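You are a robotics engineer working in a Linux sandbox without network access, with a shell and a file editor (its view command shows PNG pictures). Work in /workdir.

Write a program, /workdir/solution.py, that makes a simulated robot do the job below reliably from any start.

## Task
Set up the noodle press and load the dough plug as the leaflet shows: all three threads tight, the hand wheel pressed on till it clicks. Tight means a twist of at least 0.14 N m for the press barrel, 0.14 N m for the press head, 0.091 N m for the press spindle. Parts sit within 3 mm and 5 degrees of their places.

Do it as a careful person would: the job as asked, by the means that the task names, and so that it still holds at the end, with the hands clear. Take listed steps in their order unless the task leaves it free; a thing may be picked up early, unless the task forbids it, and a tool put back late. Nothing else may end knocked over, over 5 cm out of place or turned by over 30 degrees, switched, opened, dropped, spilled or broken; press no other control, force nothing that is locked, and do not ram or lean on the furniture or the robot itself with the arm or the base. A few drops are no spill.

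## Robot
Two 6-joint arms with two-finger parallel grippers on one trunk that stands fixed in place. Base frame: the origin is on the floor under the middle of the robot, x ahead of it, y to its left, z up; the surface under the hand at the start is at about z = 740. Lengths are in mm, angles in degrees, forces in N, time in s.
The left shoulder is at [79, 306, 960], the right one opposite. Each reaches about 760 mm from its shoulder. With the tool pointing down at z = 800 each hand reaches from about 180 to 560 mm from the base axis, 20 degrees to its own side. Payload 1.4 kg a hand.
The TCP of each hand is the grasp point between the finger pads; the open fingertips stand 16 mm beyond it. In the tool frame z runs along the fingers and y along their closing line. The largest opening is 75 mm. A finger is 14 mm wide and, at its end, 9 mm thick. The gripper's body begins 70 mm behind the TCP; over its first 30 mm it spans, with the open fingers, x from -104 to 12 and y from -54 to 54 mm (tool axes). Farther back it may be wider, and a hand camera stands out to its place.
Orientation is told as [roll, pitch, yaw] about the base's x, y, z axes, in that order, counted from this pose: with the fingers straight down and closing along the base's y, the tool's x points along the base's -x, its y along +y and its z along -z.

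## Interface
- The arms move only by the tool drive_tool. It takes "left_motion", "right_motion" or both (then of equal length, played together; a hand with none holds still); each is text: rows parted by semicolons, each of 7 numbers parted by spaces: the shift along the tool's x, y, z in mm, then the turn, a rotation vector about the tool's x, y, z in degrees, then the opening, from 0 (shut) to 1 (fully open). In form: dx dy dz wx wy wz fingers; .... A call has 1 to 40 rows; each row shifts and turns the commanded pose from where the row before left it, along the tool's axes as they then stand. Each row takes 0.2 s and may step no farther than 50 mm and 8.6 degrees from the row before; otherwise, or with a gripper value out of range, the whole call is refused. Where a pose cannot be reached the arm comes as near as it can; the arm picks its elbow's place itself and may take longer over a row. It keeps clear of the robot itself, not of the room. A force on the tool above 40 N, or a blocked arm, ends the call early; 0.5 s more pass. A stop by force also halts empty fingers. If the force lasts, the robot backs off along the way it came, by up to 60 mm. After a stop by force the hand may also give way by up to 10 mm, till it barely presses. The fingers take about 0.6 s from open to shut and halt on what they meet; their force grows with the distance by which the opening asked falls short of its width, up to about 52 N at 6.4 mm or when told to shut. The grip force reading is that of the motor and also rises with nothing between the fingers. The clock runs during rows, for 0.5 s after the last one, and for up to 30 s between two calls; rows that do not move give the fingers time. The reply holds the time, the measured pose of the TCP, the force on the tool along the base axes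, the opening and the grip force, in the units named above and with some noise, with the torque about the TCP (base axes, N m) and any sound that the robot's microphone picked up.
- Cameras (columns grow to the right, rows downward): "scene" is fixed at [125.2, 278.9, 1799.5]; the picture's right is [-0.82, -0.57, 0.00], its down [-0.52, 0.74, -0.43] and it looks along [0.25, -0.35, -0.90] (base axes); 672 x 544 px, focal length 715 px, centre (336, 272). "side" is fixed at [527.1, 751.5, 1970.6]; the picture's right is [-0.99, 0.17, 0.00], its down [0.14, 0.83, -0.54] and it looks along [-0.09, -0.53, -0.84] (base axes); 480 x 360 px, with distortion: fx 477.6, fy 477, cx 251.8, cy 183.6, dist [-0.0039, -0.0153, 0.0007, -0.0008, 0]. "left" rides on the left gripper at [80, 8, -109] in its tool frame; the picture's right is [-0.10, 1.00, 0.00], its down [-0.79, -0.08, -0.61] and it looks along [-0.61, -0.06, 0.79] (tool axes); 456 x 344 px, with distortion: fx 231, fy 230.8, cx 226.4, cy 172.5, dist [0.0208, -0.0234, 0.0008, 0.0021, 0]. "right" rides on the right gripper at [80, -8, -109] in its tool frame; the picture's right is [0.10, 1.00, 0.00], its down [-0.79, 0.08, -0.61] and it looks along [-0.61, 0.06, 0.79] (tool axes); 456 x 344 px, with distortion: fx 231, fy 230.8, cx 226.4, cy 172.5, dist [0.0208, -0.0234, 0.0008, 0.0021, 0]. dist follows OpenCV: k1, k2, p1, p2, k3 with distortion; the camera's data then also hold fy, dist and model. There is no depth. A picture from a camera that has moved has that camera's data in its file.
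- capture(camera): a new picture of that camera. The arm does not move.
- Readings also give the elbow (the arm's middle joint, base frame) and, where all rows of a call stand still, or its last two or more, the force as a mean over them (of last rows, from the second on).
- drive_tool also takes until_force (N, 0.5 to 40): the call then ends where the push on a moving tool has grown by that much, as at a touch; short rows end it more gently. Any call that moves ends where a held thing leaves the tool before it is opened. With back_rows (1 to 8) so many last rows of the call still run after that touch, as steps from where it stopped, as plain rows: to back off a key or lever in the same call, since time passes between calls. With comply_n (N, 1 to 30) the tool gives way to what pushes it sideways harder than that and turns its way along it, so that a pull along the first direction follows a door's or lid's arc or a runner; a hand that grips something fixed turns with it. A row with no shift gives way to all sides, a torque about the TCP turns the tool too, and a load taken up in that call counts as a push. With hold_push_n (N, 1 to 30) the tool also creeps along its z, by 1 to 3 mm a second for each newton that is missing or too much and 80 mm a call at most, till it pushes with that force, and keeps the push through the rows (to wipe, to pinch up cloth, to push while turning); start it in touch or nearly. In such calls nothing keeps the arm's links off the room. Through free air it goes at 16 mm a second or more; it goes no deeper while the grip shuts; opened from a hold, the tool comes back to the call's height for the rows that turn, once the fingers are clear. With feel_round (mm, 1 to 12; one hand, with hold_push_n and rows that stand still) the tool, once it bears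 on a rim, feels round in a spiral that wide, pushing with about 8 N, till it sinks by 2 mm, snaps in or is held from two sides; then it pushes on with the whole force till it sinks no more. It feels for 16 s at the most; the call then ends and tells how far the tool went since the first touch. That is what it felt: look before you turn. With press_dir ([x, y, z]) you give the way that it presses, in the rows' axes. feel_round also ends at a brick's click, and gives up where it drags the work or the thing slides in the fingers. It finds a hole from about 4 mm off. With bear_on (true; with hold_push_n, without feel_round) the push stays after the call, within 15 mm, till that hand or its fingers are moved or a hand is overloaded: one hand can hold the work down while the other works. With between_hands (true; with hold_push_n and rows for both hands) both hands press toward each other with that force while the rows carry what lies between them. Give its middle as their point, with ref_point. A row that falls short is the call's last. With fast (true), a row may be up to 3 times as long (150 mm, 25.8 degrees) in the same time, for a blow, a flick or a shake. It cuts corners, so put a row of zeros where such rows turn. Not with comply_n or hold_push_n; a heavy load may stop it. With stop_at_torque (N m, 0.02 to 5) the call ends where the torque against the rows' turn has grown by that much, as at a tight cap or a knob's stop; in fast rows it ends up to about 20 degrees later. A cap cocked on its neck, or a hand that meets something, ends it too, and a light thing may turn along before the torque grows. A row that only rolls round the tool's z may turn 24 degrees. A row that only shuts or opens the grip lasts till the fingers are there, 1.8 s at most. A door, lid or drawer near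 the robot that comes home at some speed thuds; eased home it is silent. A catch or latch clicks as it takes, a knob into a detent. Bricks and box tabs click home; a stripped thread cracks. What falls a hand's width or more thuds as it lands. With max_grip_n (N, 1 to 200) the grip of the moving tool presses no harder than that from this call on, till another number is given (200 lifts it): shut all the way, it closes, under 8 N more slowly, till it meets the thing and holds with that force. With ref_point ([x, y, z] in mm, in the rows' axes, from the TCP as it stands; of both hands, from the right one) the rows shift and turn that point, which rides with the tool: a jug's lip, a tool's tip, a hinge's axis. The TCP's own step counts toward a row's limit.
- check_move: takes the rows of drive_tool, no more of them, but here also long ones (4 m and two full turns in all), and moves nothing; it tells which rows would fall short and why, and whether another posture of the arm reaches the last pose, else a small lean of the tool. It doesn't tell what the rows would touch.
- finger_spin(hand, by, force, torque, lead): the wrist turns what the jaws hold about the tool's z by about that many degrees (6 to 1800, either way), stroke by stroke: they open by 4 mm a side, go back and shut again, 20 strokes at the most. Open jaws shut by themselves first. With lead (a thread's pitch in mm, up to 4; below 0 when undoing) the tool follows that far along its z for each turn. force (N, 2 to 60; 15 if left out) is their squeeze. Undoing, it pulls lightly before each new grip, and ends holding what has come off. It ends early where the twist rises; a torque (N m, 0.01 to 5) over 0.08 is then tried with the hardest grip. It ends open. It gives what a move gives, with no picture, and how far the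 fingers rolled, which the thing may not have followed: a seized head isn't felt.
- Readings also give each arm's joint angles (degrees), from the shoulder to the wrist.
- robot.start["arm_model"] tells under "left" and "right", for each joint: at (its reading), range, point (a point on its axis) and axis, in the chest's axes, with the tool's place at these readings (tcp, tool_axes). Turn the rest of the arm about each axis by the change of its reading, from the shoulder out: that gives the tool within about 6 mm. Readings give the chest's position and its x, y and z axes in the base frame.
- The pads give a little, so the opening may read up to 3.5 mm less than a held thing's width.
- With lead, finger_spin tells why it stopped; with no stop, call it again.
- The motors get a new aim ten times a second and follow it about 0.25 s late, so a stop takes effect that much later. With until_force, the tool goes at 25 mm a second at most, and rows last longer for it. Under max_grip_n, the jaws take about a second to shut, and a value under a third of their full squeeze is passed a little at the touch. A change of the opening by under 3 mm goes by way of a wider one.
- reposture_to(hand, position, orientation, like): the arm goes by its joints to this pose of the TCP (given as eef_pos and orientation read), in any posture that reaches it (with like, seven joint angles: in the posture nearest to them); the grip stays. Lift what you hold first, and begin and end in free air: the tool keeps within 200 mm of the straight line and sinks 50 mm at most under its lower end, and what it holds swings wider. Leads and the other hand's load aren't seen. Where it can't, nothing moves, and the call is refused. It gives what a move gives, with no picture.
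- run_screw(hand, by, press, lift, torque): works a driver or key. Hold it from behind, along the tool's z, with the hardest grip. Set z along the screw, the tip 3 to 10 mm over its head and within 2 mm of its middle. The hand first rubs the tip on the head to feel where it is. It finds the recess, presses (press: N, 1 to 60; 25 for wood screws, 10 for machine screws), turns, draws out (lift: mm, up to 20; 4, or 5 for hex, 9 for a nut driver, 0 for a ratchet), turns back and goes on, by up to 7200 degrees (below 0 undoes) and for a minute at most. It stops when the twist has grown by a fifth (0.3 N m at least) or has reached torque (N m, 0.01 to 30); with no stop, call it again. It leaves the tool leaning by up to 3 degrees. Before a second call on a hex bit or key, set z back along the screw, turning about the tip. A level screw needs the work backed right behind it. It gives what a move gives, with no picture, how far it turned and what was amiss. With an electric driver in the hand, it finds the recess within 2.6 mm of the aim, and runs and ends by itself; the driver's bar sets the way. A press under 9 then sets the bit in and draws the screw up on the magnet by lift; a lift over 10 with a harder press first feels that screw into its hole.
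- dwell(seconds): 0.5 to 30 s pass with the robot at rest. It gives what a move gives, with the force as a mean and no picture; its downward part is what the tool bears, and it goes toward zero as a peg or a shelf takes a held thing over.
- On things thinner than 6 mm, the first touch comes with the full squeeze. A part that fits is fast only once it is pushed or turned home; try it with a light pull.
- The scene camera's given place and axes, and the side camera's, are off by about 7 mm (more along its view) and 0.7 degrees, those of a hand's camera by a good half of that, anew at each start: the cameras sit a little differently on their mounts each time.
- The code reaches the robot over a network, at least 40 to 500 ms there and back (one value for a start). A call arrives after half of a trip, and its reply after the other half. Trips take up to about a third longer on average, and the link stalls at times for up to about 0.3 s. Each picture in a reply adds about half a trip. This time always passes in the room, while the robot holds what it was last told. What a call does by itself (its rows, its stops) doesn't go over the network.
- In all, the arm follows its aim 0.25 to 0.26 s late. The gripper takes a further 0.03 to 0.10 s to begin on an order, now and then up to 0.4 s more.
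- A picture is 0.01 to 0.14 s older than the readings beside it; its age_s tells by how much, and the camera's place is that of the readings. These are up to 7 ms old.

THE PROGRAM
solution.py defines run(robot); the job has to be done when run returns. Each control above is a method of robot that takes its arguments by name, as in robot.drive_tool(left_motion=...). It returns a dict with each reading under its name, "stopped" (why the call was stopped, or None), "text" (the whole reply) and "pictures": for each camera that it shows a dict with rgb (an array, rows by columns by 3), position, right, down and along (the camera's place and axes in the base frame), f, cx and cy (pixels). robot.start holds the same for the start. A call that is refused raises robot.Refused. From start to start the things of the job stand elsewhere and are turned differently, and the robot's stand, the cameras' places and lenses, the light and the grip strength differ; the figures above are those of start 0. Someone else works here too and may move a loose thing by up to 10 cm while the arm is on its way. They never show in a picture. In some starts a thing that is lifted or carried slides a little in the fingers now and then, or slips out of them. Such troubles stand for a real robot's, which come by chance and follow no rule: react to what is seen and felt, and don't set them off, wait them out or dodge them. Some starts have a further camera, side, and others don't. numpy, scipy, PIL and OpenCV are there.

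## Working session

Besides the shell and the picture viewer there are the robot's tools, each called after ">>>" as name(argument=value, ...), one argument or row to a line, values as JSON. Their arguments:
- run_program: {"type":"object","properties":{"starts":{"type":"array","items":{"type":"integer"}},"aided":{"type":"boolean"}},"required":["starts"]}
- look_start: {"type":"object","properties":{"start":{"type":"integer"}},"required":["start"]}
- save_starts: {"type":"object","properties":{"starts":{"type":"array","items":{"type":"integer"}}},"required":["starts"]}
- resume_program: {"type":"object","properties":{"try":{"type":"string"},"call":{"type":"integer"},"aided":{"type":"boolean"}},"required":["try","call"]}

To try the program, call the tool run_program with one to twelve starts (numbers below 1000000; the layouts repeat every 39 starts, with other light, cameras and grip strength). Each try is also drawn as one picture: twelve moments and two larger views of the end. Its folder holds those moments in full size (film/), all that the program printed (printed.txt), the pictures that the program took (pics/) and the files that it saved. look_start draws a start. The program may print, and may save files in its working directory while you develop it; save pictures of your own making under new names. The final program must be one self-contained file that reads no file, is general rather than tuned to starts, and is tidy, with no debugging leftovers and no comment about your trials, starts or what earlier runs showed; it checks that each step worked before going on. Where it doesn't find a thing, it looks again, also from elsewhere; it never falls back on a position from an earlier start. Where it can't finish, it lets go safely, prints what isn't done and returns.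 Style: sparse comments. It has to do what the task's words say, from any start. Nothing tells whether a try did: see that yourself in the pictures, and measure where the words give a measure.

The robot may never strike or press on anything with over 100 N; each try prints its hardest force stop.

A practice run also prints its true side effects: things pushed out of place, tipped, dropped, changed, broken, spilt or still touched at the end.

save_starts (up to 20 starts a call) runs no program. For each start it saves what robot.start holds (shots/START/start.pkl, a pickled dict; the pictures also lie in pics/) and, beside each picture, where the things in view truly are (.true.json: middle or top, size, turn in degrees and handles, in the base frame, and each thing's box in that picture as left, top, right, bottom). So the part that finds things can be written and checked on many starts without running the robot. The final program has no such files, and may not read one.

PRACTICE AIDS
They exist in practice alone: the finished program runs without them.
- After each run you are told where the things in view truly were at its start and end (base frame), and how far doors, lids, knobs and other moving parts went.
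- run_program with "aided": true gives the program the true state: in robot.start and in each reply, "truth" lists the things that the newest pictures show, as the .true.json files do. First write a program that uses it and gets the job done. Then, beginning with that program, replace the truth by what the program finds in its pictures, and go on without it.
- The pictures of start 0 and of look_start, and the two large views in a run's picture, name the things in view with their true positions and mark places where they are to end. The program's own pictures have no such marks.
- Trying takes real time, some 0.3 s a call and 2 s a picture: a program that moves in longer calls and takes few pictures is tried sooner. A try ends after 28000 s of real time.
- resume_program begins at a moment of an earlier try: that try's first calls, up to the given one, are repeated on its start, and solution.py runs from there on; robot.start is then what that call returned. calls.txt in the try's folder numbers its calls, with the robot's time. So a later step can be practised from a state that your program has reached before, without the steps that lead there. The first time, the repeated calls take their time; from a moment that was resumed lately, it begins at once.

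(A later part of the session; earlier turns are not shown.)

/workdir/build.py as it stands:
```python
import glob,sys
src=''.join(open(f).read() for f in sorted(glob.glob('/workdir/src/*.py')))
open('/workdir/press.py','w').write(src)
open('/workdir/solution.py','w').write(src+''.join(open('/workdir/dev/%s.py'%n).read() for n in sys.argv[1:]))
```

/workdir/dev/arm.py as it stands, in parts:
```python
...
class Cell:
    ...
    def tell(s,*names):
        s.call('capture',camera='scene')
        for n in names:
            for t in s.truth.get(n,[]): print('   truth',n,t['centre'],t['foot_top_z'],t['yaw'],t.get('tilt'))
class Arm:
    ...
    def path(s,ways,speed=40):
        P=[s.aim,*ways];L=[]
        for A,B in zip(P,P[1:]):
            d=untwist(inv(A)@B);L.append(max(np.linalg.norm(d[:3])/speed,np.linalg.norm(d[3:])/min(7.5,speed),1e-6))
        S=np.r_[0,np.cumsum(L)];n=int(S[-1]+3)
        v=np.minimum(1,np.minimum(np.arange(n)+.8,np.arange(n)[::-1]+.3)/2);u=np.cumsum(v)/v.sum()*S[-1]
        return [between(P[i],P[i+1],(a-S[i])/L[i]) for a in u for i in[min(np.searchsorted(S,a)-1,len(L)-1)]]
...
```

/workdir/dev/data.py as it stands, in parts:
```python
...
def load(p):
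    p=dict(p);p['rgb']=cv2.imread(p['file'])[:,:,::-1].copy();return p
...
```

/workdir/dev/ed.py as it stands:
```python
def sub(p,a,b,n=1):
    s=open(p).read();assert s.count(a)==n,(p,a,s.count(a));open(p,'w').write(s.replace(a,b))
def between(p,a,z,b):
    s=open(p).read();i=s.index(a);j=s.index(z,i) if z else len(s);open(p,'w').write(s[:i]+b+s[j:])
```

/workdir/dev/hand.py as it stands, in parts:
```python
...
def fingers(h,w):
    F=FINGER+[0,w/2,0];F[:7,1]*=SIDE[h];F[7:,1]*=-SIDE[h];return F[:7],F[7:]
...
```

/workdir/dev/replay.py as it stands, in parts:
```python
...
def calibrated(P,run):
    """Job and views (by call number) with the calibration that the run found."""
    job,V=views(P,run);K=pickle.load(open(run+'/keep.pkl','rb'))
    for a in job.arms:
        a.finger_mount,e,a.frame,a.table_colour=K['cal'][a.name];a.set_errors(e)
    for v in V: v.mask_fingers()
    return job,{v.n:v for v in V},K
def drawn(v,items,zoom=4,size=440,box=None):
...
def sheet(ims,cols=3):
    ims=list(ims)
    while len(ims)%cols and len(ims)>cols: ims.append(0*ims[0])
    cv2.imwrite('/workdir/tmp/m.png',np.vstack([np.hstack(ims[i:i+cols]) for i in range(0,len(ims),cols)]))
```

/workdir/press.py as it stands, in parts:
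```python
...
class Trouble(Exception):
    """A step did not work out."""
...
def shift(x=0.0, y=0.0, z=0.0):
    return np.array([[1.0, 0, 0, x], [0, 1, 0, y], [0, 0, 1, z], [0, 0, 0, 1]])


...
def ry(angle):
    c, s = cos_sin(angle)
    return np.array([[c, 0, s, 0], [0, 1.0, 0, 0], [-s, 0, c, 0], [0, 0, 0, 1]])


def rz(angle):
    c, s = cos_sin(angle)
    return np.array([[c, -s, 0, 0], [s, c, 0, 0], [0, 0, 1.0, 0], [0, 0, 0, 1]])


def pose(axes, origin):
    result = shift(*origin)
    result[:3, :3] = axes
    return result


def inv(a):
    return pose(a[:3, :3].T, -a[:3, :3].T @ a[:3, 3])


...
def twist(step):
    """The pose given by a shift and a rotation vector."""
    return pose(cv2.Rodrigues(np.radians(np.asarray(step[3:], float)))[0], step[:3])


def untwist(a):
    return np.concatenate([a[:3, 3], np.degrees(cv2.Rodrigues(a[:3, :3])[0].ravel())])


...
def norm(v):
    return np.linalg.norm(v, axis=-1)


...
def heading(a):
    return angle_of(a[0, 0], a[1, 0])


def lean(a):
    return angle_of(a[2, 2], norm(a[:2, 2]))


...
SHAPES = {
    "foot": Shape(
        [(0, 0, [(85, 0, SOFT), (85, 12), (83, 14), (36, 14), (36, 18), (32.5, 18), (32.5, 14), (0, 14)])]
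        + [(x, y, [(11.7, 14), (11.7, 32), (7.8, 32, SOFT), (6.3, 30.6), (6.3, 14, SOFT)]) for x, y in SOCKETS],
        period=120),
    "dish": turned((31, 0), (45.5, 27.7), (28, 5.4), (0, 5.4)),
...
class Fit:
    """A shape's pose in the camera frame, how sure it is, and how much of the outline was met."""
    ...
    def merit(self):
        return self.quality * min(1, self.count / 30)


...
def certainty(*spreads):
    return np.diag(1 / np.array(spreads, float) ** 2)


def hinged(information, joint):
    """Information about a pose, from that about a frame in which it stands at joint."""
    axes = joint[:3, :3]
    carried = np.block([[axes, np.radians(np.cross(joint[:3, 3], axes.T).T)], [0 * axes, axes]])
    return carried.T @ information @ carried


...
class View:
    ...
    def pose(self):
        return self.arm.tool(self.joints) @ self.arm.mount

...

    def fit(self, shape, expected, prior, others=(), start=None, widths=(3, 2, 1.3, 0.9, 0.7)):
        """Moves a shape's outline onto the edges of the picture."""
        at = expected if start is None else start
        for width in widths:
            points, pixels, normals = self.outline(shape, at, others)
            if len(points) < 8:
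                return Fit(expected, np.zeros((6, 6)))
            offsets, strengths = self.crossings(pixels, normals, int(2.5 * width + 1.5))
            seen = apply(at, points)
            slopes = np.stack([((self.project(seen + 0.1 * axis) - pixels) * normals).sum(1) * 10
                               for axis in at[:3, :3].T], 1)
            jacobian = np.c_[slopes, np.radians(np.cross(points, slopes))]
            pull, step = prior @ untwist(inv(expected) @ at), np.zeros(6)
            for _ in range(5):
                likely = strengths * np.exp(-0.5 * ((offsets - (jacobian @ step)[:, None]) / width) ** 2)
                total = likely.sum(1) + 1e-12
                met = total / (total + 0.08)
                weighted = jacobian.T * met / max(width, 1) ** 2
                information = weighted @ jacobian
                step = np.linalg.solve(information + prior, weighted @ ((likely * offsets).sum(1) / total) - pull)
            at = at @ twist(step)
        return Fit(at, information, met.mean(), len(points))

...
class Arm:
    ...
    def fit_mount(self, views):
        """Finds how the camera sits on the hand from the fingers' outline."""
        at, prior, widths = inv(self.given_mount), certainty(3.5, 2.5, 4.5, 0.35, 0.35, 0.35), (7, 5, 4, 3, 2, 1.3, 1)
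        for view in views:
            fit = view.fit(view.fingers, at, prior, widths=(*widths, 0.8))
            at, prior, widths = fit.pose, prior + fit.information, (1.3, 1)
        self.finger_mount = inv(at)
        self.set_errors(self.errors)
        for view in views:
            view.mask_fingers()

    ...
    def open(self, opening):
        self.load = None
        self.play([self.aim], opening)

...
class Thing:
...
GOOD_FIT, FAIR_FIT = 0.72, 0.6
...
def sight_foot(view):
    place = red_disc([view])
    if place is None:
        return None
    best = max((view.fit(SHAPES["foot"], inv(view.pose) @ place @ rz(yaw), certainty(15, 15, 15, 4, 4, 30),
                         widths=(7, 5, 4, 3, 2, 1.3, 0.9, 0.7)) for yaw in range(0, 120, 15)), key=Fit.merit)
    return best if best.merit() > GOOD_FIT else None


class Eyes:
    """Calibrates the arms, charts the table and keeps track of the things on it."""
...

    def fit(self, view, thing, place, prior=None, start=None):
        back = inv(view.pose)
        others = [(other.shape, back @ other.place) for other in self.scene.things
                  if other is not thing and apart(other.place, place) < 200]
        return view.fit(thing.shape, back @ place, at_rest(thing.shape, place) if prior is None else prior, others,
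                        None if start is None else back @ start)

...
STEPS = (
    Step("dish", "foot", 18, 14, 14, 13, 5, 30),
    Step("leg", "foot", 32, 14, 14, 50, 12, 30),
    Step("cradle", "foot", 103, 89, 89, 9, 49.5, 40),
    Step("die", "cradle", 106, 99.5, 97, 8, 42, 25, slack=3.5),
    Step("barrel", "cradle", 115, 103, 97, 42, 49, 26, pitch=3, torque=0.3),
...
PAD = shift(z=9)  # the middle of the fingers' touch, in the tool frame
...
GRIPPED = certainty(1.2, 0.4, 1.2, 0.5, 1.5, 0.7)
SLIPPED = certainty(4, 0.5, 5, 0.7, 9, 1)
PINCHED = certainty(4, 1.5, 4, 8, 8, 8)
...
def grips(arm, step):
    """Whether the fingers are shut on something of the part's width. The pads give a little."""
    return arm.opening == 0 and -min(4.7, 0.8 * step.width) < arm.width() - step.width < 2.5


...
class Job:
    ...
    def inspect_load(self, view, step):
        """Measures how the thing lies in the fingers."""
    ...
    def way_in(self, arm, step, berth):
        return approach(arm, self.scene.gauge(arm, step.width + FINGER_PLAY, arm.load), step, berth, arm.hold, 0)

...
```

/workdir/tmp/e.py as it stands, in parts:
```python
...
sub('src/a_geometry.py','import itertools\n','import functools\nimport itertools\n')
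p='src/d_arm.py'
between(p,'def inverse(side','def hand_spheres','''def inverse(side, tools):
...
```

View /workdir/tmp/m.png

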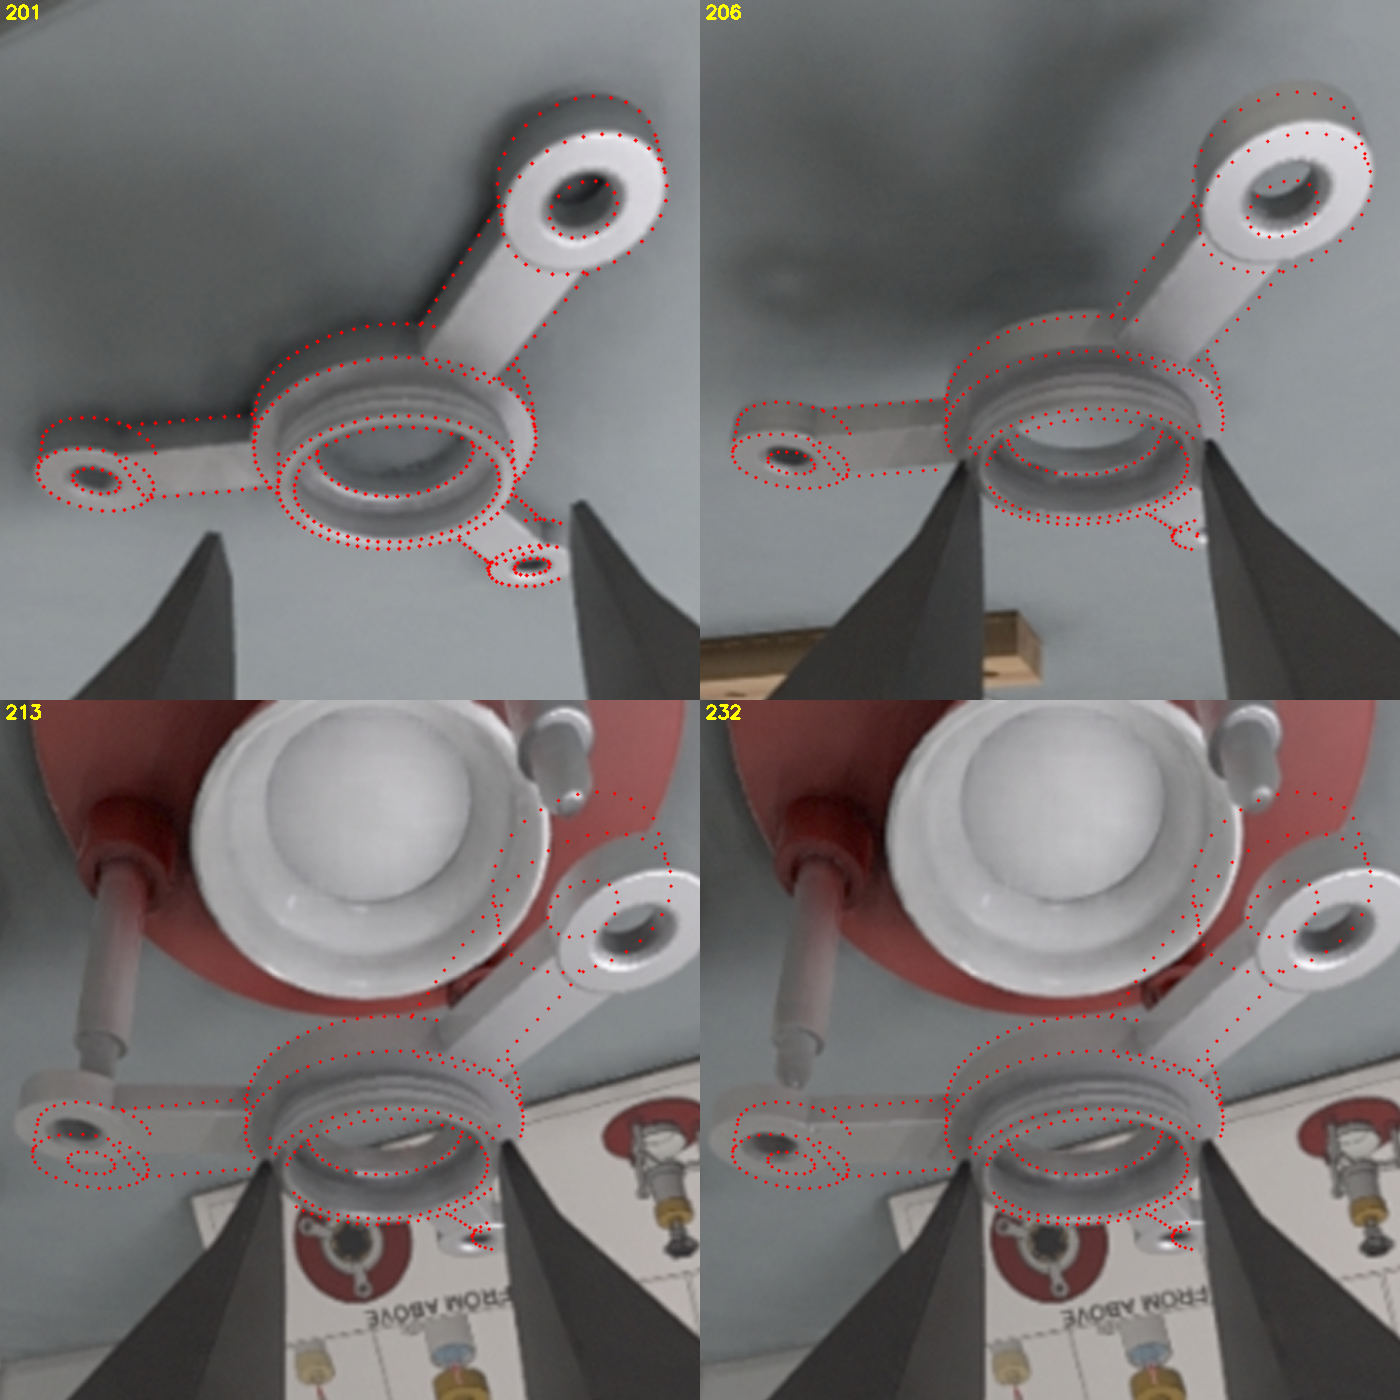

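```bash
cd /workdir; python - <<'E'
import sys;sys.path[:0]=['dev']
from ed import *
between('src/h_job.py','    def inspect_load(','    def way_in(','''    def inspect_load(self, view, step):
        """Measures how the thing lies in the fingers. Gives False if the picture does not tell."""
        arm, thing = view.arm, view.arm.load
        if not grips(arm, step):
            raise Trouble(f"the {thing.kind} slipped out")
        tool, joint = arm.tool(view.joints), inv(PAD) @ arm.first_hold
        firm, loose = (hinged(PINCHED if thing.kind == "dish" else prior, joint) for prior in (GRIPPED, SLIPPED))
        fit = self.eyes.fit(view, thing, tool @ arm.first_hold, firm, tool @ arm.hold)
        if fit.merit() < GOOD_FIT + 0.06:
            spread = np.linalg.inv(loose) + np.diag([0, 0, 0, 0, 0, 8]) ** 2
            slipped = fit
            for scale in (1.2, 0.5):
                slides = scale * np.random.default_rng(0).multivariate_normal(np.zeros(6), spread, 30)
                starts = [view.pose @ slipped.pose @ twist(slide) for slide in slides]
                slipped = max([slipped] + [self.eyes.fit(view, thing, tool @ arm.hold, np.linalg.inv(spread), start)
                                           for start in starts], key=Fit.merit)
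            if slipped.merit() > max(fit.merit() + 0.04, FAIR_FIT + 0.05):
                fit, arm.first_hold = slipped, arm.mount @ slipped.pose
        if fit.merit() > FAIR_FIT:
            arm.hold = arm.mount @ fit.pose
            thing.place = view.pose @ fit.pose
        return fit.merit() > FAIR_FIT + 0.04

''')
E
python build.py; cat > tmp/sl.py <<'E'
import sys,time,pickle;sys.path[:0]=['/workdir','/workdir/dev']
import press as P,numpy as np,replay,cv2
np.set_printoptions(suppress=True,precision=2,linewidth=200)
job,V,K=replay.calibrated(P,'runs/031_start0')
P.grips=lambda *a:True
ims=[];M=[]
f0=P.Eyes.fit
def ff(*a,**k): r=f0(*a,**k);M.append(r.merit());return r
P.Eyes.fit=ff
for n in (206,213,232,250):
    v=V[n];a=v.arm
    f=[f for f in K['fits'] if f[0]==n and f[1]=='cradle'][0]
    job.scene.things=[P.Thing(k,v.pose@p) for k,p in f[6]]
    a.load=P.Thing('cradle',v.pose@f[2]);a.hold=a.first_hold=h=a.mount@f[2];M.clear();t=time.time()
    r=job.inspect_load(v,P.STEPS[2]);print(n,r,'%.1fs'%(time.time()-t),P.untwist(P.inv(h)@a.hold),M[0],np.sort(M[:31])[::-1][:6],np.sort(M[31:])[::-1][:6])
    ims.append(replay.drawn(v,[(P.SHAPES['cradle'],P.inv(a.mount)@a.hold)],size=600))
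replay.sheet(ims,2)
E
python tmp/sl.py
```

```text
206 True 1.0s [-0.64  0.44 -0.86 -0.53  0.29 -0.21] 0.7322369944003532 [0.74 0.73 0.73 0.73 0.7  0.55] [0.74 0.73 0.73 0.73 0.73 0.73]
213 True 1.7s [  2.28  -1.2   -2.32  -0.96  -0.16 -10.5 ] 0.552681029644299 [0.57 0.57 0.57 0.55 0.54 0.54] [0.73 0.73 0.73 0.73 0.73 0.73]
232 True 1.6s [  1.66  -1.48  -1.24  -2.52   1.32 -10.42] 0.540232936178417 [0.56 0.55 0.55 0.54 0.54 0.54] [0.72 0.71 0.71 0.71 0.71 0.71]
250 True 1.6s [ -0.33  -0.28  -1.46   0.97   8.73 -10.05] 0.5063198280082619 [0.69 0.57 0.55 0.55 0.53 0.53] [0.7 0.7 0.7 0.7 0.7 0.7]
```

View /workdir/tmp/m.png

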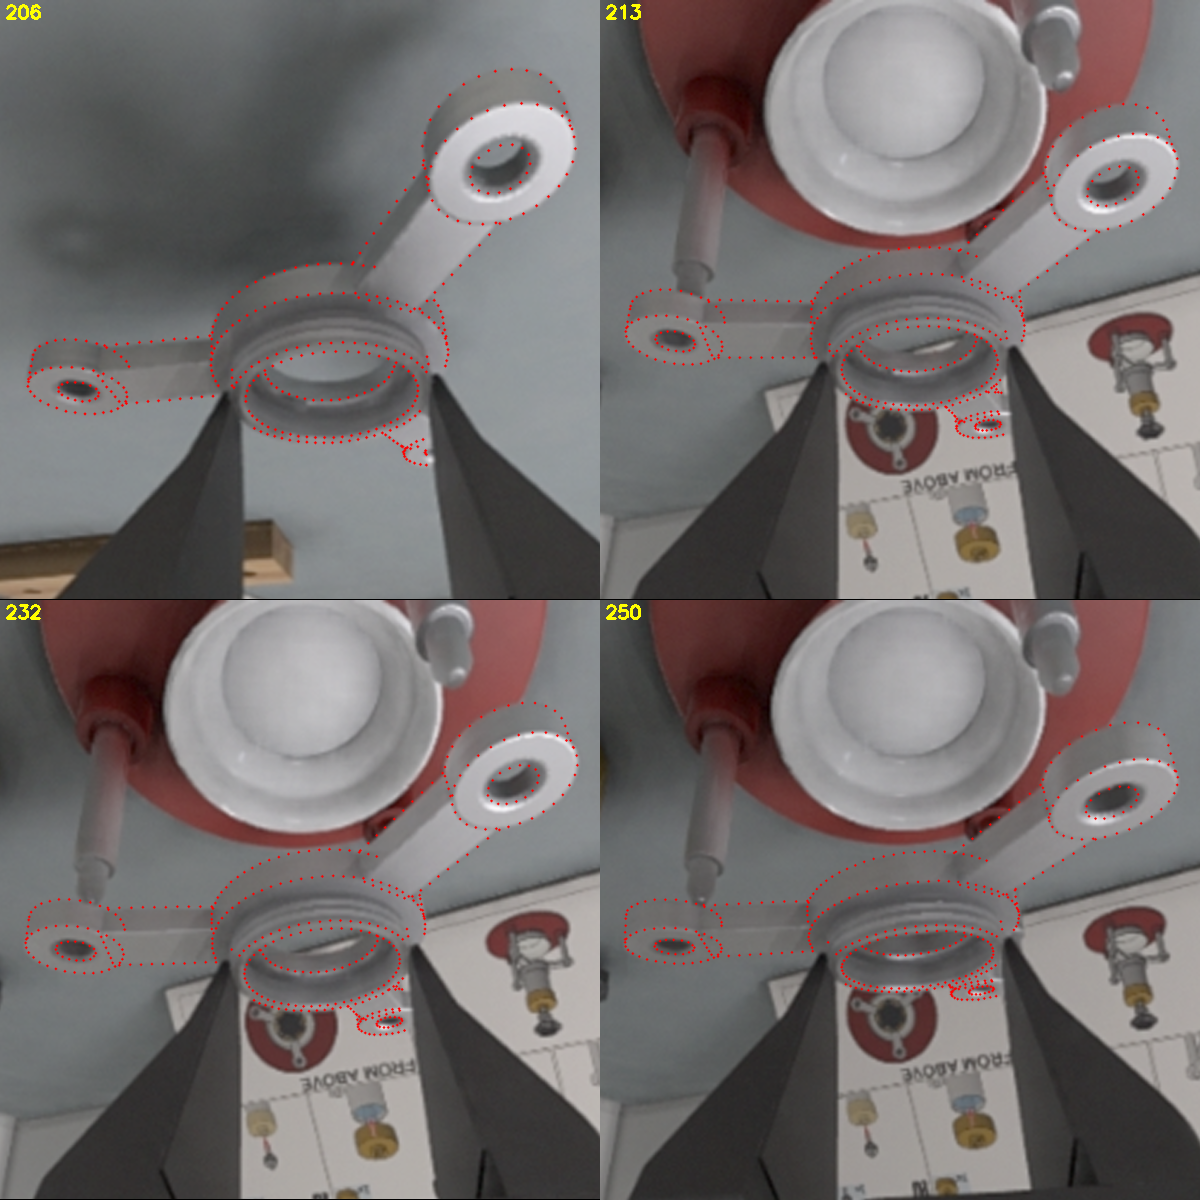

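```bash
cd /workdir; python - <<'E'
import sys;sys.path[:0]=['dev']
from ed import *
sub('src/c_vision.py','''    def fit(self, shape, expected, prior, others=(), start=None, widths=(3, 2, 1.3, 0.9, 0.7)):
        """Moves a shape's outline onto the edges of the picture."""
        at = expected if start is None else start
        for width in widths:''','''    def fit(self, shape, expected, prior, others=(), start=None, widest=3):
        """Moves a shape's outline onto the edges of the picture, from so many pixels away."""
        at = expected if start is None else start
        for width in (width for width in (7, 5, 4, 3, 2, 1.3, 0.9, 0.7) if width <= widest):''')
sub('src/d_arm.py','''        at, prior, widths = inv(self.given_mount), certainty(3.5, 2.5, 4.5, 0.35, 0.35, 0.35), (7, 5, 4, 3, 2, 1.3, 1)
        for view in views:
            fit = view.fit(view.fingers, at, prior, widths=(*widths, 0.8))
            at, prior, widths = fit.pose, prior + fit.information, (1.3, 1)''','''        at, prior, widest = inv(self.given_mount), certainty(3.5, 2.5, 4.5, 0.35, 0.35, 0.35), 7
        for view in views:
            fit = view.fit(view.fingers, at, prior, widest=widest)
            at, prior, widest = fit.pose, prior + fit.information, 1.3''')
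sub('src/f_finding.py','''    best = max((view.fit(SHAPES["foot"], inv(view.pose) @ place @ rz(yaw), certainty(15, 15, 15, 4, 4, 30),
                         widths=(7, 5, 4, 3, 2, 1.3, 0.9, 0.7)) for yaw in range(0, 120, 15)), key=Fit.merit)''','''    best = max((view.fit(SHAPES["foot"], inv(view.pose) @ place @ rz(yaw), certainty(15, 15, 15, 4, 4, 30), widest=7)
                for yaw in range(0, 120, 15)), key=Fit.merit)''')
sub('src/f_finding.py','''prior=None, start=None):''','''prior=None, start=None, widest=3):''')
sub('src/f_finding.py','''None if start is None else back @ start)''','''None if start is None else back @ start, widest)''')
between('src/h_job.py','            spread = np.linalg.inv(loose)','            if slipped.merit() >','''            spread = np.linalg.inv(loose) + np.diag([0, 0, 0, 0, 0, 8]) ** 2
            slipped, random = fit, np.random.default_rng(0)
            for scale, widest in ((1.2, 7), (1, 4), (0.5, 4), (0.25, 3)):
                centre = view.pose @ slipped.pose
                for slide in scale * random.multivariate_normal(np.zeros(6), spread, 20):
                    slipped = max(slipped, self.eyes.fit(view, thing, tool @ arm.hold, np.linalg.inv(spread),
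                                                         centre @ twist(slide), widest), key=Fit.merit)
''')
E
python build.py; cat > tmp/sl2.py <<'E'
import sys,time,pickle,re;sys.path[:0]=['/workdir','/workdir/dev']
import press as P,numpy as np,replay,cv2
np.set_printoptions(suppress=True,precision=1,linewidth=200)
P.grips=lambda *a:True
M=[];f0=P.Eyes.fit
def ff(*a,**k): r=f0(*a,**k);M.append(r.merit());return r
P.Eyes.fit=ff
rng=np.random.default_rng(1)
for run in sys.argv[1:]:
  job,V,K=replay.calibrated(P,run)
  L=[l.split() for l in open(run+'/trace.txt') if '  load q' in l]
  last={}
  for l in L:
    n=int(l[0]);f=[f for f in K['fits'] if f[0]==n][0];last[f[1]]=f
  for kind,f in last.items():
    v=V[f[0]];a=v.arm;step=[s for s in P.STEPS if s.kind==kind][0]
    job.scene.things=[P.Thing(k,v.pose@p) for k,p in f[6]];true=a.mount@f[3];out=[];t=time.time()
    for i in range(7):
      d=rng.normal(0,1,4)*[3,4,7,8]*(i>0)
      h=P.PAD@P.shift(d[0],0,d[1])@P.ry(d[2])@P.inv(P.PAD)@true@P.rz(d[3])
      a.load=P.Thing(kind,v.pose@f[2]);a.hold=a.first_hold=h;M.clear()
      r=job.inspect_load(v,step);e=P.inv(true)@a.hold
      out.append('%s%.1f/%.1f/%.0f(%.2f>%.2f)'%('' if r else '?',P.norm(e[:2,3]),e[2,3],max(P.lean(e),abs(P.heading(e))*(kind=='cradle')),M[0],max(M)))
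    print(run[-6:],'%8s'%kind,' '.join(out),'%.0fs'%((time.time()-t)/7),flush=True)
E
export OMP_NUM_THREADS=1 OPENBLAS_NUM_THREADS=1; (python tmp/sl2.py runs/031_start3 > tmp/p0.txt & python tmp/sl2.py runs/031_start5 > tmp/p1.txt; wait); cat tmp/p0.txt tmp/p1.txt
```

```text
start3     dish 0.1/0.0/0(0.80>0.80) 0.0/-0.0/0(0.74>0.80) 0.0/-0.0/0(0.80>0.80) 0.1/0.0/0(0.80>0.80) 0.1/0.0/0(0.80>0.80) 0.1/-0.0/0(0.80>0.80) 0.1/0.1/0(0.46>0.80) 0s
start3      leg 0.0/0.1/0(0.88>0.88) 1.9/-7.8/4(0.82>0.82) 3.0/7.5/5(0.81>0.81) 0.2/0.6/0(0.76>0.89) 0.1/-0.2/0(0.89>0.89) 3.6/-2.7/3(0.83>0.83) 5.2/0.5/3(0.87>0.87) 0s
start3   cradle 0.0/-0.0/0(0.79>0.79) 0.0/0.0/0(0.56>0.79) 0.0/0.0/0(0.79>0.79) 0.0/-0.0/0(0.61>0.79) 0.0/-0.0/0(0.57>0.79) 0.0/-0.0/0(0.69>0.79) 0.0/-0.0/0(0.55>0.79) 2s
start3      die 0.2/-0.1/0(0.88>0.88) 1.0/-0.5/7(0.87>0.87) 1.7/0.5/7(0.88>0.88) 1.2/-0.7/2(0.85>0.85) 1.2/-1.4/0(0.87>0.87) 1.6/0.5/6(0.75>0.87) 1.7/0.7/6(0.76>0.89) 0s
start3   barrel 0.0/0.1/0(0.74>0.74) 0.1/-0.1/0(0.73>0.74) 0.2/0.6/0(0.60>0.74) 0.4/0.4/0(0.59>0.75) 0.0/0.1/0(0.75>0.75) 0.0/0.0/0(0.74>0.74) 0.1/1.1/0(0.74>0.75) 2s
start3     plug 0.1/-0.2/0(0.85>0.85) 0.1/0.3/0(0.84>0.84) 0.6/0.6/0(0.84>0.84) 0.1/0.1/0(0.84>0.84) 0.2/-0.3/0(0.58>0.85) 0.1/0.3/0(0.84>0.84) 0.2/-0.4/0(0.70>0.85) 0s
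start3   piston 0.1/-0.5/0(0.79>0.79) 0.1/-1.9/4(0.67>0.80) 0.5/-0.6/0(0.72>0.79) 0.3/0.5/2(0.76>0.80) 0.6/2.3/2(0.77>0.80) 0.9/-1.8/1(0.77>0.79) 0.2/-0.6/1(0.72>0.80) 1s
start3     head 0.0/-0.0/0(0.84>0.84) 0.1/-0.0/0(0.57>0.85) 0.3/-0.1/0(0.84>0.84) 0.0/0.0/0(0.85>0.85) 0.1/0.1/0(0.84>0.84) 0.0/0.0/0(0.84>0.84) 0.1/-0.1/0(0.84>0.84) 0s
start3  spindle 0.3/-0.2/0(0.76>0.77) 0.4/-0.2/0(0.47>0.77) 0.1/0.4/0(0.47>0.76) 1.0/-0.4/1(0.73>0.78) 0.2/0.1/0(0.78>0.79) 0.1/0.3/0(0.55>0.76) 1.4/-0.6/1(0.76>0.77) 1s
start3    wheel 0.2/-0.2/0(0.89>0.89) 0.0/-0.1/0(0.88>0.88) 1.1/-0.9/1(0.60>0.89) 1.6/1.4/1(0.89>0.89) 0.7/0.7/1(0.90>0.90) 1.4/-1.2/1(0.69>0.89) 0.4/-0.3/1(0.66>0.89) 1s
start5     dish 0.5/0.3/0(0.83>0.83) 4.9/-4.8/6(0.82>0.82) 0.4/0.3/0(0.82>0.82) 0.1/0.1/0(0.82>0.82) 0.0/0.0/0(0.82>0.82) 0.5/0.3/0(0.82>0.82) 0.5/0.4/0(0.49>0.83) 0s
start5      leg 0.1/-0.1/0(0.90>0.90) 3.8/-6.4/6(0.88>0.88) 2.7/7.0/4(0.78>0.78) 0.4/1.5/2(0.83>0.83) 0.1/-0.3/0(0.90>0.90) 5.1/-2.5/4(0.88>0.88) 6.4/0.7/4(0.88>0.88) 0s
start5   cradle 0.0/-0.0/0(0.83>0.83) 0.0/0.0/0(0.67>0.83) 0.0/-0.0/0(0.62>0.83) 0.0/-0.0/0(0.62>0.83) 0.0/-0.1/0(0.62>0.83) 0.1/0.2/0(0.82>0.82) 0.0/0.1/0(0.64>0.83) 2s
start5      die 0.2/-0.1/0(0.88>0.88) 0.8/0.4/6(0.87>0.87) 1.4/1.2/7(0.86>0.86) 1.3/-1.1/3(0.85>0.85) 1.0/-1.4/1(0.87>0.87) 1.1/1.0/6(0.74>0.88) 1.2/1.0/6(0.74>0.89) 0s
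start5   barrel 0.1/0.1/0(0.73>0.74) 0.1/-0.0/0(0.74>0.74) 0.0/0.1/0(0.51>0.74) 0.0/0.1/0(0.58>0.75) 0.0/0.1/0(0.74>0.75) 0.1/0.0/0(0.73>0.74) 0.2/0.3/0(0.74>0.74) 2s
start5     plug 0.1/-0.2/0(0.84>0.84) 0.2/0.4/0(0.83>0.83) 0.7/0.6/0(0.84>0.84) 0.0/0.2/0(0.83>0.83) 1.1/-0.5/1(0.82>0.82) 0.2/0.5/1(0.82>0.82) 0.1/-0.3/0(0.64>0.84) 0s
start5   piston 0.0/0.3/1(0.85>0.85) 1.0/0.6/5(0.81>0.81) 2.3/1.7/4(0.83>0.83) 0.4/0.5/3(0.83>0.83) 0.6/1.9/4(0.82>0.82) 0.7/-0.3/1(0.83>0.83) 0.4/0.6/1(0.76>0.84) 0s
start5     head 0.1/0.0/0(0.83>0.83) 0.1/-0.1/0(0.52>0.84) 0.4/-0.2/1(0.82>0.82) 0.0/0.0/0(0.83>0.83) 0.0/0.1/0(0.82>0.82) 0.2/-0.1/0(0.83>0.83) 0.3/-0.3/0(0.83>0.83) 0s
start5  spindle 0.2/0.0/0(0.83>0.83) 0.9/-0.0/0(0.83>0.83) 0.6/0.1/1(0.54>0.84) 4.1/0.4/3(0.80>0.80) 0.7/-0.0/0(0.83>0.83) 1.6/0.8/5(0.81>0.81) 1.0/0.1/1(0.83>0.83) 0s
start5    wheel 0.1/-0.0/0(0.90>0.90) 0.2/-0.0/0(0.91>0.91) 0.3/0.0/1(0.75>0.91) 2.4/1.8/1(0.89>0.89) 1.4/1.1/1(0.88>0.88) 1.4/-0.9/1(0.73>0.91) 1.8/-1.0/2(0.87>0.87) 0s
```

```bash
cd /workdir; cat > tmp/sl3.py <<'E'
import sys,time,pickle,re;sys.path[:0]=['/workdir','/workdir/dev']
import press as P,numpy as np,replay,cv2
np.set_printoptions(suppress=True,precision=1,linewidth=200)
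rng=np.random.default_rng(1);ims=[]
def wide(job,v,thing,hold,fit):
    tool=v.arm.tool(v.joints);loose=P.hinged(P.PINCHED if thing.kind=='dish' else P.SLIPPED,P.inv(P.PAD)@hold)
    spread=np.linalg.inv(loose)+np.diag([0,0,0,0,0,8])**2;s=fit;r=np.random.default_rng(0)
    for scale,w in((1.2,7),(1,4),(.5,4),(.25,3)):
        c=v.pose@s.pose
        for sl in scale*r.multivariate_normal(np.zeros(6),spread,20): s=max(s,job.eyes.fit(v,thing,tool@hold,np.linalg.inv(spread),c@P.twist(sl),w),key=P.Fit.merit)
    return s
def err(a,b): e=P.inv(a)@b;return '%.1f/%.1f/%.0f'%(P.norm(e[:2,3]),e[2,3],P.lean(e))
for run in sys.argv[1:]:
  job,V,K=replay.calibrated(P,run)
  for l in [l.split() for l in open(run+'/trace.txt') if '  load q' in l]:
    f=[f for f in K['fits'] if f[0]==int(l[0])][0];kind=f[1]
    if kind in('cradle','barrel','head'): continue
    v=V[f[0]];a=v.arm;job.scene.things=[P.Thing(k,v.pose@p) for k,p in f[6]];true=a.mount@f[3];t=P.Thing(kind,v.pose@f[2]);out=[];tool=a.tool(v.joints)
    for i in range(4 if kind in('leg','spindle','die') else 1):
      d=rng.normal(0,1,4)*[3,4,7,8]*(i>0);h=P.PAD@P.shift(d[0],0,d[1])@P.ry(d[2])@P.inv(P.PAD)@true
      g=job.eyes.fit(v,t,tool@h,P.hinged(P.PINCHED if kind=='dish' else P.GRIPPED,P.inv(P.PAD)@h));s=wide(job,v,t,h,g)
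      out.append('%s %.3f > %s %+.3f |'%(err(f[3],g.pose),g.merit(),err(f[3],s.pose),s.merit()-g.merit()))
    print(f[0],'%8s'%kind,' '.join(out),flush=True)
    if kind=='leg': ims.append(replay.drawn(v,[(t.shape,f[3])],size=400))
replay.sheet(ims[:6],3)
E
export OMP_NUM_THREADS=1 OPENBLAS_NUM_THREADS=1; (python tmp/sl3.py runs/031_start3 > tmp/p0.txt & python tmp/sl3.py runs/031_start5 > tmp/p1.txt; wait); cat tmp/p0.txt tmp/p1.txt
```

```text
81     dish 0.0/0.0/0 0.789 > 0.1/0.1/0 +0.001 |
86     dish 0.1/0.0/0 0.795 > 0.1/0.1/0 +0.004 |
105      leg 0.0/0.0/0 0.861 > 0.1/-0.1/0 +0.006 | 0.4/-0.2/0 0.853 > 0.2/-0.3/0 +0.012 | 0.2/1.1/1 0.854 > 3.8/-1.1/4 +0.012 | 4.3/-0.8/4 0.864 > 3.8/-1.2/4 +0.003 |
109      leg 0.1/-0.2/0 0.869 > 0.5/-0.9/0 +0.001 | 16.4/-1.4/14 0.756 > 0.8/-1.5/1 +0.114 | 2.6/-6.3/6 0.801 > 1.3/-2.5/1 +0.069 | 1.2/2.5/1 0.864 > 0.2/-0.3/0 +0.005 |
131      leg 0.0/-0.0/0 0.863 > 0.0/-0.1/0 +0.000 | 0.1/-0.4/0 0.863 > 0.1/-0.2/0 +0.002 | 1.6/-2.0/2 0.850 > 0.2/-0.5/0 +0.015 | 2.8/0.7/1 0.850 > 0.2/0.6/0 +0.014 |
137      leg 0.1/0.3/0 0.899 > 0.6/1.7/1 +0.001 | 0.6/-0.4/2 0.860 > 0.6/1.6/1 +0.039 | 0.6/1.4/0 0.900 > 0.8/2.1/1 +0.000 | 1.4/2.3/9 0.725 > 0.2/0.5/0 +0.175 |
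159      leg 0.1/-0.0/0 0.871 > 4.8/-3.5/6 +0.006 | 0.9/3.0/1 0.865 > 5.0/-3.0/5 +0.011 | 5.4/0.1/9 0.754 > 5.0/-3.1/5 +0.123 | 0.9/-1.5/3 0.814 > 0.1/-0.1/0 +0.059 |
166      leg 0.0/0.1/0 0.885 > 0.1/0.5/0 +0.001 | 4.6/-1.0/4 0.869 > 0.1/0.4/0 +0.017 | 4.5/0.7/5 0.775 > 0.1/0.6/0 +0.117 | 1.1/-2.5/1 0.883 > 0.1/-0.2/0 +0.010 |
213      die 0.2/-0.1/0 0.893 > 0.2/-0.1/0 +0.000 | 4.6/-2.5/7 0.517 > 0.2/-0.1/0 +0.375 | 1.1/-1.3/0 0.885 > 0.4/-0.4/0 +0.009 | 1.9/-1.7/2 0.875 > 0.4/-0.4/0 +0.018 |
219      die 0.2/-0.1/0 0.878 > 0.2/-0.1/0 +0.000 | 6.5/4.8/13 0.748 > 1.9/1.1/6 +0.129 | 0.3/0.1/1 0.876 > 1.5/0.4/7 +0.001 | 0.7/-0.7/0 0.876 > 1.5/0.3/7 +0.000 |
299     plug 0.0/-0.1/0 0.854 > 0.1/-0.1/0 +0.001 |
305     plug 0.1/-0.2/0 0.851 > 0.1/-0.3/0 +0.001 |
330   piston 0.1/-0.2/0 0.858 > 0.2/-0.3/0 +0.002 |
334   piston 0.1/-0.5/0 0.791 > 0.5/-1.7/1 +0.013 |
422  spindle 0.2/-0.1/0 0.846 > 0.2/-0.1/0 +0.001 | 5.6/0.9/8 0.723 > 0.4/-0.4/0 +0.122 | 0.4/1.1/1 0.844 > 0.1/0.0/0 +0.003 | 4.9/-2.0/10 0.674 > 0.4/-0.4/0 +0.170 |
428  spindle 0.2/-0.1/0 0.762 > 1.1/-1.3/0 +0.014 | 3.9/1.2/7 0.716 > 0.5/-0.5/0 +0.057 | 2.0/1.8/0 0.714 > 0.0/0.1/0 +0.059 | 0.2/0.4/1 0.760 > 0.1/-0.1/0 +0.012 |
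431  spindle 0.3/-0.2/0 0.756 > 0.6/-0.9/1 +0.018 | 2.0/-1.2/1 0.756 > 0.7/-1.1/1 +0.016 | 5.9/7.3/2 0.618 > 0.0/0.1/0 +0.140 | 0.8/-0.2/1 0.761 > 0.4/-0.8/1 +0.010 |
492    wheel 0.2/-0.1/0 0.901 > 0.2/-0.1/0 +0.000 |
497    wheel 0.2/-0.2/0 0.889 > 0.5/-0.4/1 +0.002 |
81     dish 0.3/0.2/0 0.808 > 5.4/-4.9/6 +0.012 |
85     dish 0.5/0.3/0 0.826 > 0.5/0.4/0 +0.001 |
106      leg 0.1/-0.0/0 0.893 > 0.0/0.1/0 +0.002 | 0.5/-0.3/0 0.893 > 0.2/-0.4/0 +0.002 | 0.0/1.1/1 0.892 > 0.1/0.4/0 +0.003 | 6.0/-0.8/5 0.868 > 0.0/0.0/0 +0.027 |
111      leg 0.1/-0.2/0 0.857 > 0.5/-1.2/0 +0.003 | 15.4/-2.3/13 0.719 > 0.9/-2.4/1 +0.141 | 2.3/-6.5/5 0.824 > 1.4/-3.6/1 +0.038 | 1.2/3.4/1 0.851 > 0.1/0.4/0 +0.008 |
133      leg 0.0/0.1/0 0.886 > 0.1/0.5/0 +0.001 | 0.2/-0.3/0 0.885 > 0.1/0.4/0 +0.002 | 2.7/-2.1/3 0.849 > 0.0/0.0/0 +0.038 | 4.5/1.0/3 0.845 > 0.5/1.4/0 +0.042 |
138      leg 0.1/-0.0/0 0.875 > 0.2/-0.3/0 +0.000 | 0.7/-0.5/1 0.847 > 0.2/-0.4/0 +0.029 | 0.5/1.2/0 0.874 > 0.0/0.1/0 +0.002 | 4.5/-2.1/7 0.790 > 0.6/-1.6/1 +0.086 |
161      leg 0.1/-0.1/0 0.863 > 0.3/-0.6/0 +0.006 | 1.1/3.5/1 0.867 > 1.1/3.5/1 +0.000 | 5.4/0.4/8 0.736 > 0.1/0.1/0 +0.133 | 1.0/-1.9/3 0.801 > 0.2/-0.3/0 +0.068 |
166      leg 0.1/-0.1/0 0.899 > 0.2/-0.5/0 +0.002 | 5.9/-0.9/5 0.884 > 0.2/-0.5/0 +0.016 | 5.7/0.7/6 0.798 > 0.3/-0.5/0 +0.104 | 1.2/-2.9/1 0.898 > 0.7/-1.7/0 +0.002 |
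217      die 0.2/-0.2/0 0.883 > 0.3/-0.3/0 +0.001 | 0.1/0.5/1 0.879 > 0.2/-0.2/0 +0.006 | 0.7/-1.0/1 0.867 > 0.3/-0.4/0 +0.017 | 1.3/-1.4/2 0.858 > 0.3/-0.4/1 +0.026 |
223      die 0.2/-0.1/0 0.878 > 1.0/0.9/6 +0.007 | 5.6/6.7/9 0.773 > 1.3/1.2/6 +0.108 | 0.4/-0.2/1 0.890 > 0.4/-0.2/1 +0.000 | 0.6/-0.8/1 0.886 > 0.6/-0.8/1 +0.000 |
320     plug 0.1/-0.2/0 0.844 > 0.1/-0.2/0 +0.003 |
326     plug 0.1/-0.2/0 0.841 > 0.2/-0.3/0 +0.004 |
349   piston 0.1/0.2/1 0.841 > 0.2/0.3/1 +0.007 |
356   piston 0.0/0.3/1 0.846 > 0.1/0.4/1 +0.001 |
444  spindle 0.1/-0.1/0 0.829 > 0.2/-0.1/0 +0.001 | 6.3/0.0/7 0.714 > 0.3/-0.2/0 +0.116 | 0.4/1.0/2 0.823 > 0.1/0.0/0 +0.008 | 5.4/-1.8/10 0.677 > 0.2/-0.3/0 +0.154 |
476  spindle 0.2/0.0/1 0.830 > 0.4/0.0/1 +0.010 | 6.4/1.2/8 0.806 > 0.4/0.1/1 +0.032 | 2.1/-0.0/1 0.834 > 0.2/0.1/1 +0.004 | 2.4/0.7/5 0.827 > 0.4/0.1/1 +0.013 |
483  spindle 0.1/0.0/0 0.864 > 0.2/0.0/1 +0.011 | 3.0/0.4/2 0.855 > 0.1/0.0/1 +0.011 | 8.1/0.1/1 0.754 > 0.6/0.1/1 +0.109 | 1.2/-0.2/1 0.848 > 0.3/0.0/1 +0.027 |
487  spindle 0.2/0.0/0 0.831 > 0.4/0.1/1 +0.004 | 3.0/0.8/5 0.812 > 0.3/0.1/1 +0.022 | 1.2/-0.3/2 0.824 > 0.4/0.1/1 +0.010 | 0.6/0.1/1 0.833 > 0.4/0.1/1 +0.002 |
560    wheel 0.2/-0.1/0 0.894 > 0.4/-0.2/0 +0.001 |
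564    wheel 0.1/-0.0/0 0.899 > 0.2/-0.0/0 +0.010 |
```

View /workdir/tmp/m.png

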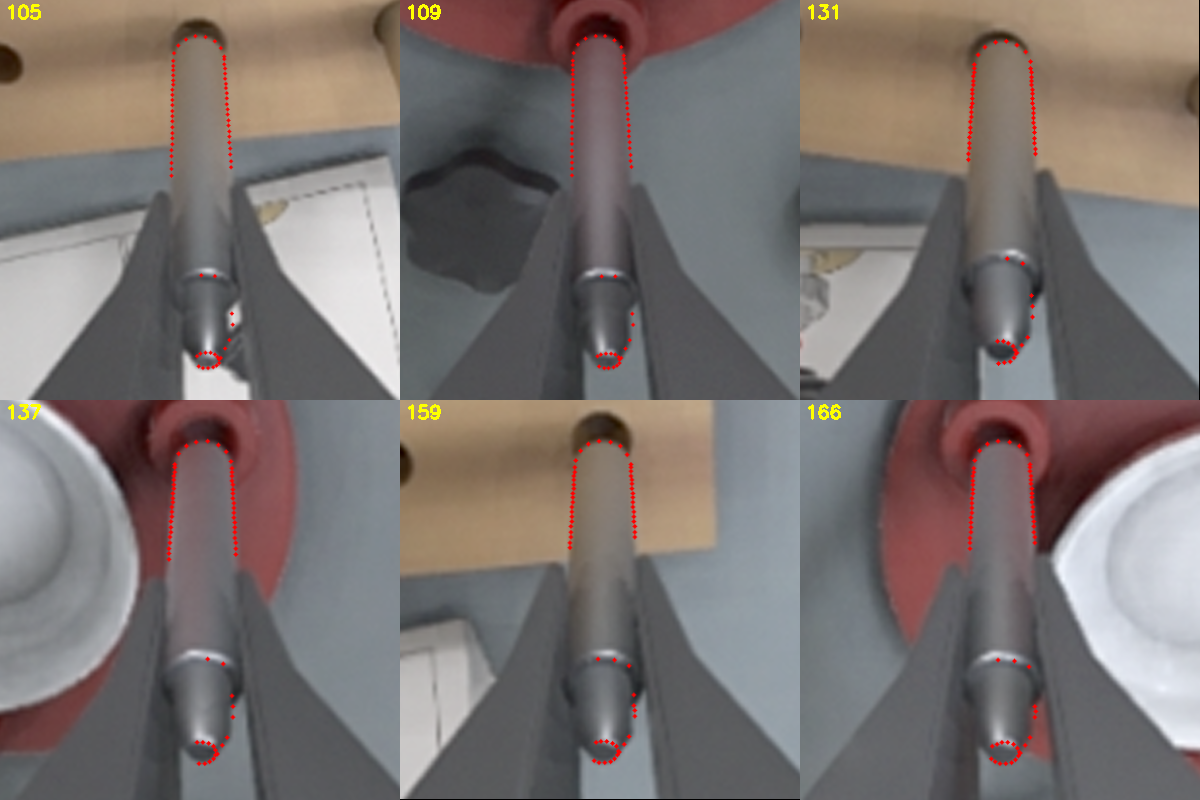

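```bash
cd /workdir; python - <<'E'
import json,glob,numpy as np,collections
job={'press foot','noodle dish','press leg','press cradle','noodle die','dough plug','piston','press barrel','press head','press spindle','hand wheel','pin rack','dough saucer','leaflet'}
D=collections.defaultdict(list)
for s in range(39):
    T={}
    for f in glob.glob(f'shots/{s}/**/*.true.json',recursive=True):
        j=json.load(open(f));j=j if isinstance(j,list) else j.get('things',j)
        for t in j: T[t['name'],tuple(t['centre'])]=t
    T=list(T.values())
    for t in T:
        if t['name'] not in job:
            d=sorted((np.hypot(*(np.array(u['centre'][:2])-t['centre'][:2])).round(),u['name']) for u in T if u['name'] in job and u['name']!='leaflet')[0]
            D[t['name']].append((d,s,t['centre'],t['size']))
for k,v in D.items():
    c=np.array([x[2] for x in v]);print(k,len(v),v[0][3],c.min(0),c.max(0),[(x[0],x[1]) for x in sorted(v)[:5]])
E
cat tmp/plan.py
```

```text
chilli paste pot 30 [48.0, 48.0, 26.0] [244. 405. 753.] [394. 605. 753.] [((np.float64(107.0), 'press cradle'), 10), ((np.float64(158.0), 'press cradle'), 21), ((np.float64(167.0), 'press cradle'), 13), ((np.float64(173.0), 'press cradle'), 11), ((np.float64(175.0), 'press cradle'), 17)]
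pot cap 30 [55.0, 55.0, 10.0] [334. 405. 745.] [484. 605. 745.] [((np.float64(135.0), 'press cradle'), 2), ((np.float64(139.0), 'press cradle'), 10), ((np.float64(144.0), 'press cradle'), 9), ((np.float64(150.0), 'press cradle'), 21), ((np.float64(152.0), 'press cradle'), 0)]
steamed leaf parcel 11 [66.0, 29.0, 17.0] [289. 533. 753.] [389. 733. 753.] [((np.float64(282.0), 'press cradle'), 21), ((np.float64(293.0), 'press cradle'), 9), ((np.float64(295.0), 'press cradle'), 13), ((np.float64(317.0), 'press cradle'), 16), ((np.float64(340.0), 'press cradle'), 8)]
thumb nut 7 [26.0, 25.0, 16.0] [439. 410. 748.] [489. 560. 748.] [((np.float64(159.0), 'press spindle'), 27), ((np.float64(191.0), 'press leg'), 10), ((np.float64(191.0), 'press leg'), 32), ((np.float64(192.0), 'press spindle'), 14), ((np.float64(211.0), 'press leg'), 36)]
import sys,time;sys.path[:0]=['/workdir','/workdir/dev','/workdir/tmp']
import press as P,numpy as np,data,fake
from cal import NAMES,place
np.set_printoptions(suppress=True,precision=1,linewidth=200)
def one(job,k): return job.scene.all(k)[0]
def setup(s):
    job=P.Job(fake.Fake(P,s));sc=job.scene
    seen=[];sc.leaflet=None
    for t in data.truth(s):
        k=NAMES.get(t['name'])
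        if not k: continue
        W=place(t)
        if any(k==a and P.apart(W,b)<10 for a,b in seen): continue
        seen.append((k,W))
        if k=='leaflet': sc.leaflet=W
        else: sc.add(k,W)
    if not sc.all('rack'):
        L=np.array([l.place[:2,3] for l in sc.all('leg')]);d=L[0]-L[-1]
        sc.add('rack',P.shift(*L.mean(0),740)@P.rz(P.angle_of(*d)))
    F=sc.all('foot')[0].place
    if sc.leaflet is None:
        xs=[t.place[0,3]+t.shape.radius*(t.kind!='rack') for t in sc.things if abs(t.place[1,3]-F[1,3])<200]
        sc.leaflet=P.shift(max(xs)+25,F[1,3],740)
    for l in sc.all('leg'): l.carrier=sc.all('rack')[0]
    sc.charted=True
    job.eyes.bare_spots=np.array([(x,y,60) for x in range(220,600,30) for y in range(-400,400,30) if x<sc.leaflet[0,3]-40])
    return job,[k for k,_ in seen]
def dry(s):
    job,k=setup(s);sc=job.scene;out=[]
    for a in job.arms: sc.park(a)
    todo=[]
    for step in P.STEPS:
        if step.kind=='leg':
            foot=one(job,'foot').place
            sockets=sorted(range(3),key=lambda i:-P.apart(foot@P.shift(*P.SOCKETS[i]),job.arms[1].base))
            todo+=[(step,l,i) for l,i in zip(sorted(sc.all('leg'),key=lambda l:l.place[1,3]),sockets)]
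        else: todo.append((step,one(job,step.kind),0))
    for step,thing,i in todo:
        t=time.time();b=job.berth(step,i);p=P.plan_transfer(sc,job.arms,step,thing,b);txt=step.kind[:4]+' '
        legs=[b]
        if p.cost>12:
            h=P.plan_relay(sc,job.arms,step,thing,b,job.eyes.bare_spots);txt+='(%.0f)'%p.cost+('R ' if h else 'NORELAY ')
            if h: legs=[h,b]
        for b in legs:
          try:
            p=P.plan_transfer(sc,job.arms,step,thing,b);a=p.arm
            if a is None: raise P.Trouble('noplan')
            tilt=P.lean(p.grasp@P.ry(180))
            job.eyes.take(a);sc.travel(a,a.reach(thing.place@p.grasp@P.shift(z=-step.clearance-10)),step.width+15)
            a.glide(thing.place@p.grasp);a.load,a.hold=thing,P.inv(p.grasp);thing.carrier=None;a.rise(P.LIFT)
            c,yaw,span=P.approach(a,sc.gauge(a,step.width+15,thing),step,b,a.hold,0)
            sc.travel(a,a.reach(P.shift(z=b.entry+10)@b.place@P.rz(yaw)@P.inv(a.hold)))
            txt+='%s%d/%.1f%s '%(a.name[0],round(tilt),p.cost,'[%d]'%(span[0]-span[1]) if span else '')
            a.glide(b.place@P.rz(yaw)@P.inv(a.hold));a.open(step.width+15);a.back_off(step.clearance)
          except P.Trouble as e: txt+='FAIL:'+str(e)
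          thing.place=b.place
          for a in job.arms: a.load=None
        thing.place=job.seat(step,i);thing.carrier=one(job,step.guide)
        if p.cost>6 or 'R' in txt or 'FAIL' in txt: out.append(txt+('T%.0f'%(time.time()-t) if time.time()-t>3 else ''))
    print(s,one(job,'foot').place[:2,3],'t%.0f'%job.link.latest['t'],'|'.join(out),flush=True)
if __name__=='__main__':
  for s in map(int,sys.argv[1:]): dry(s)
```

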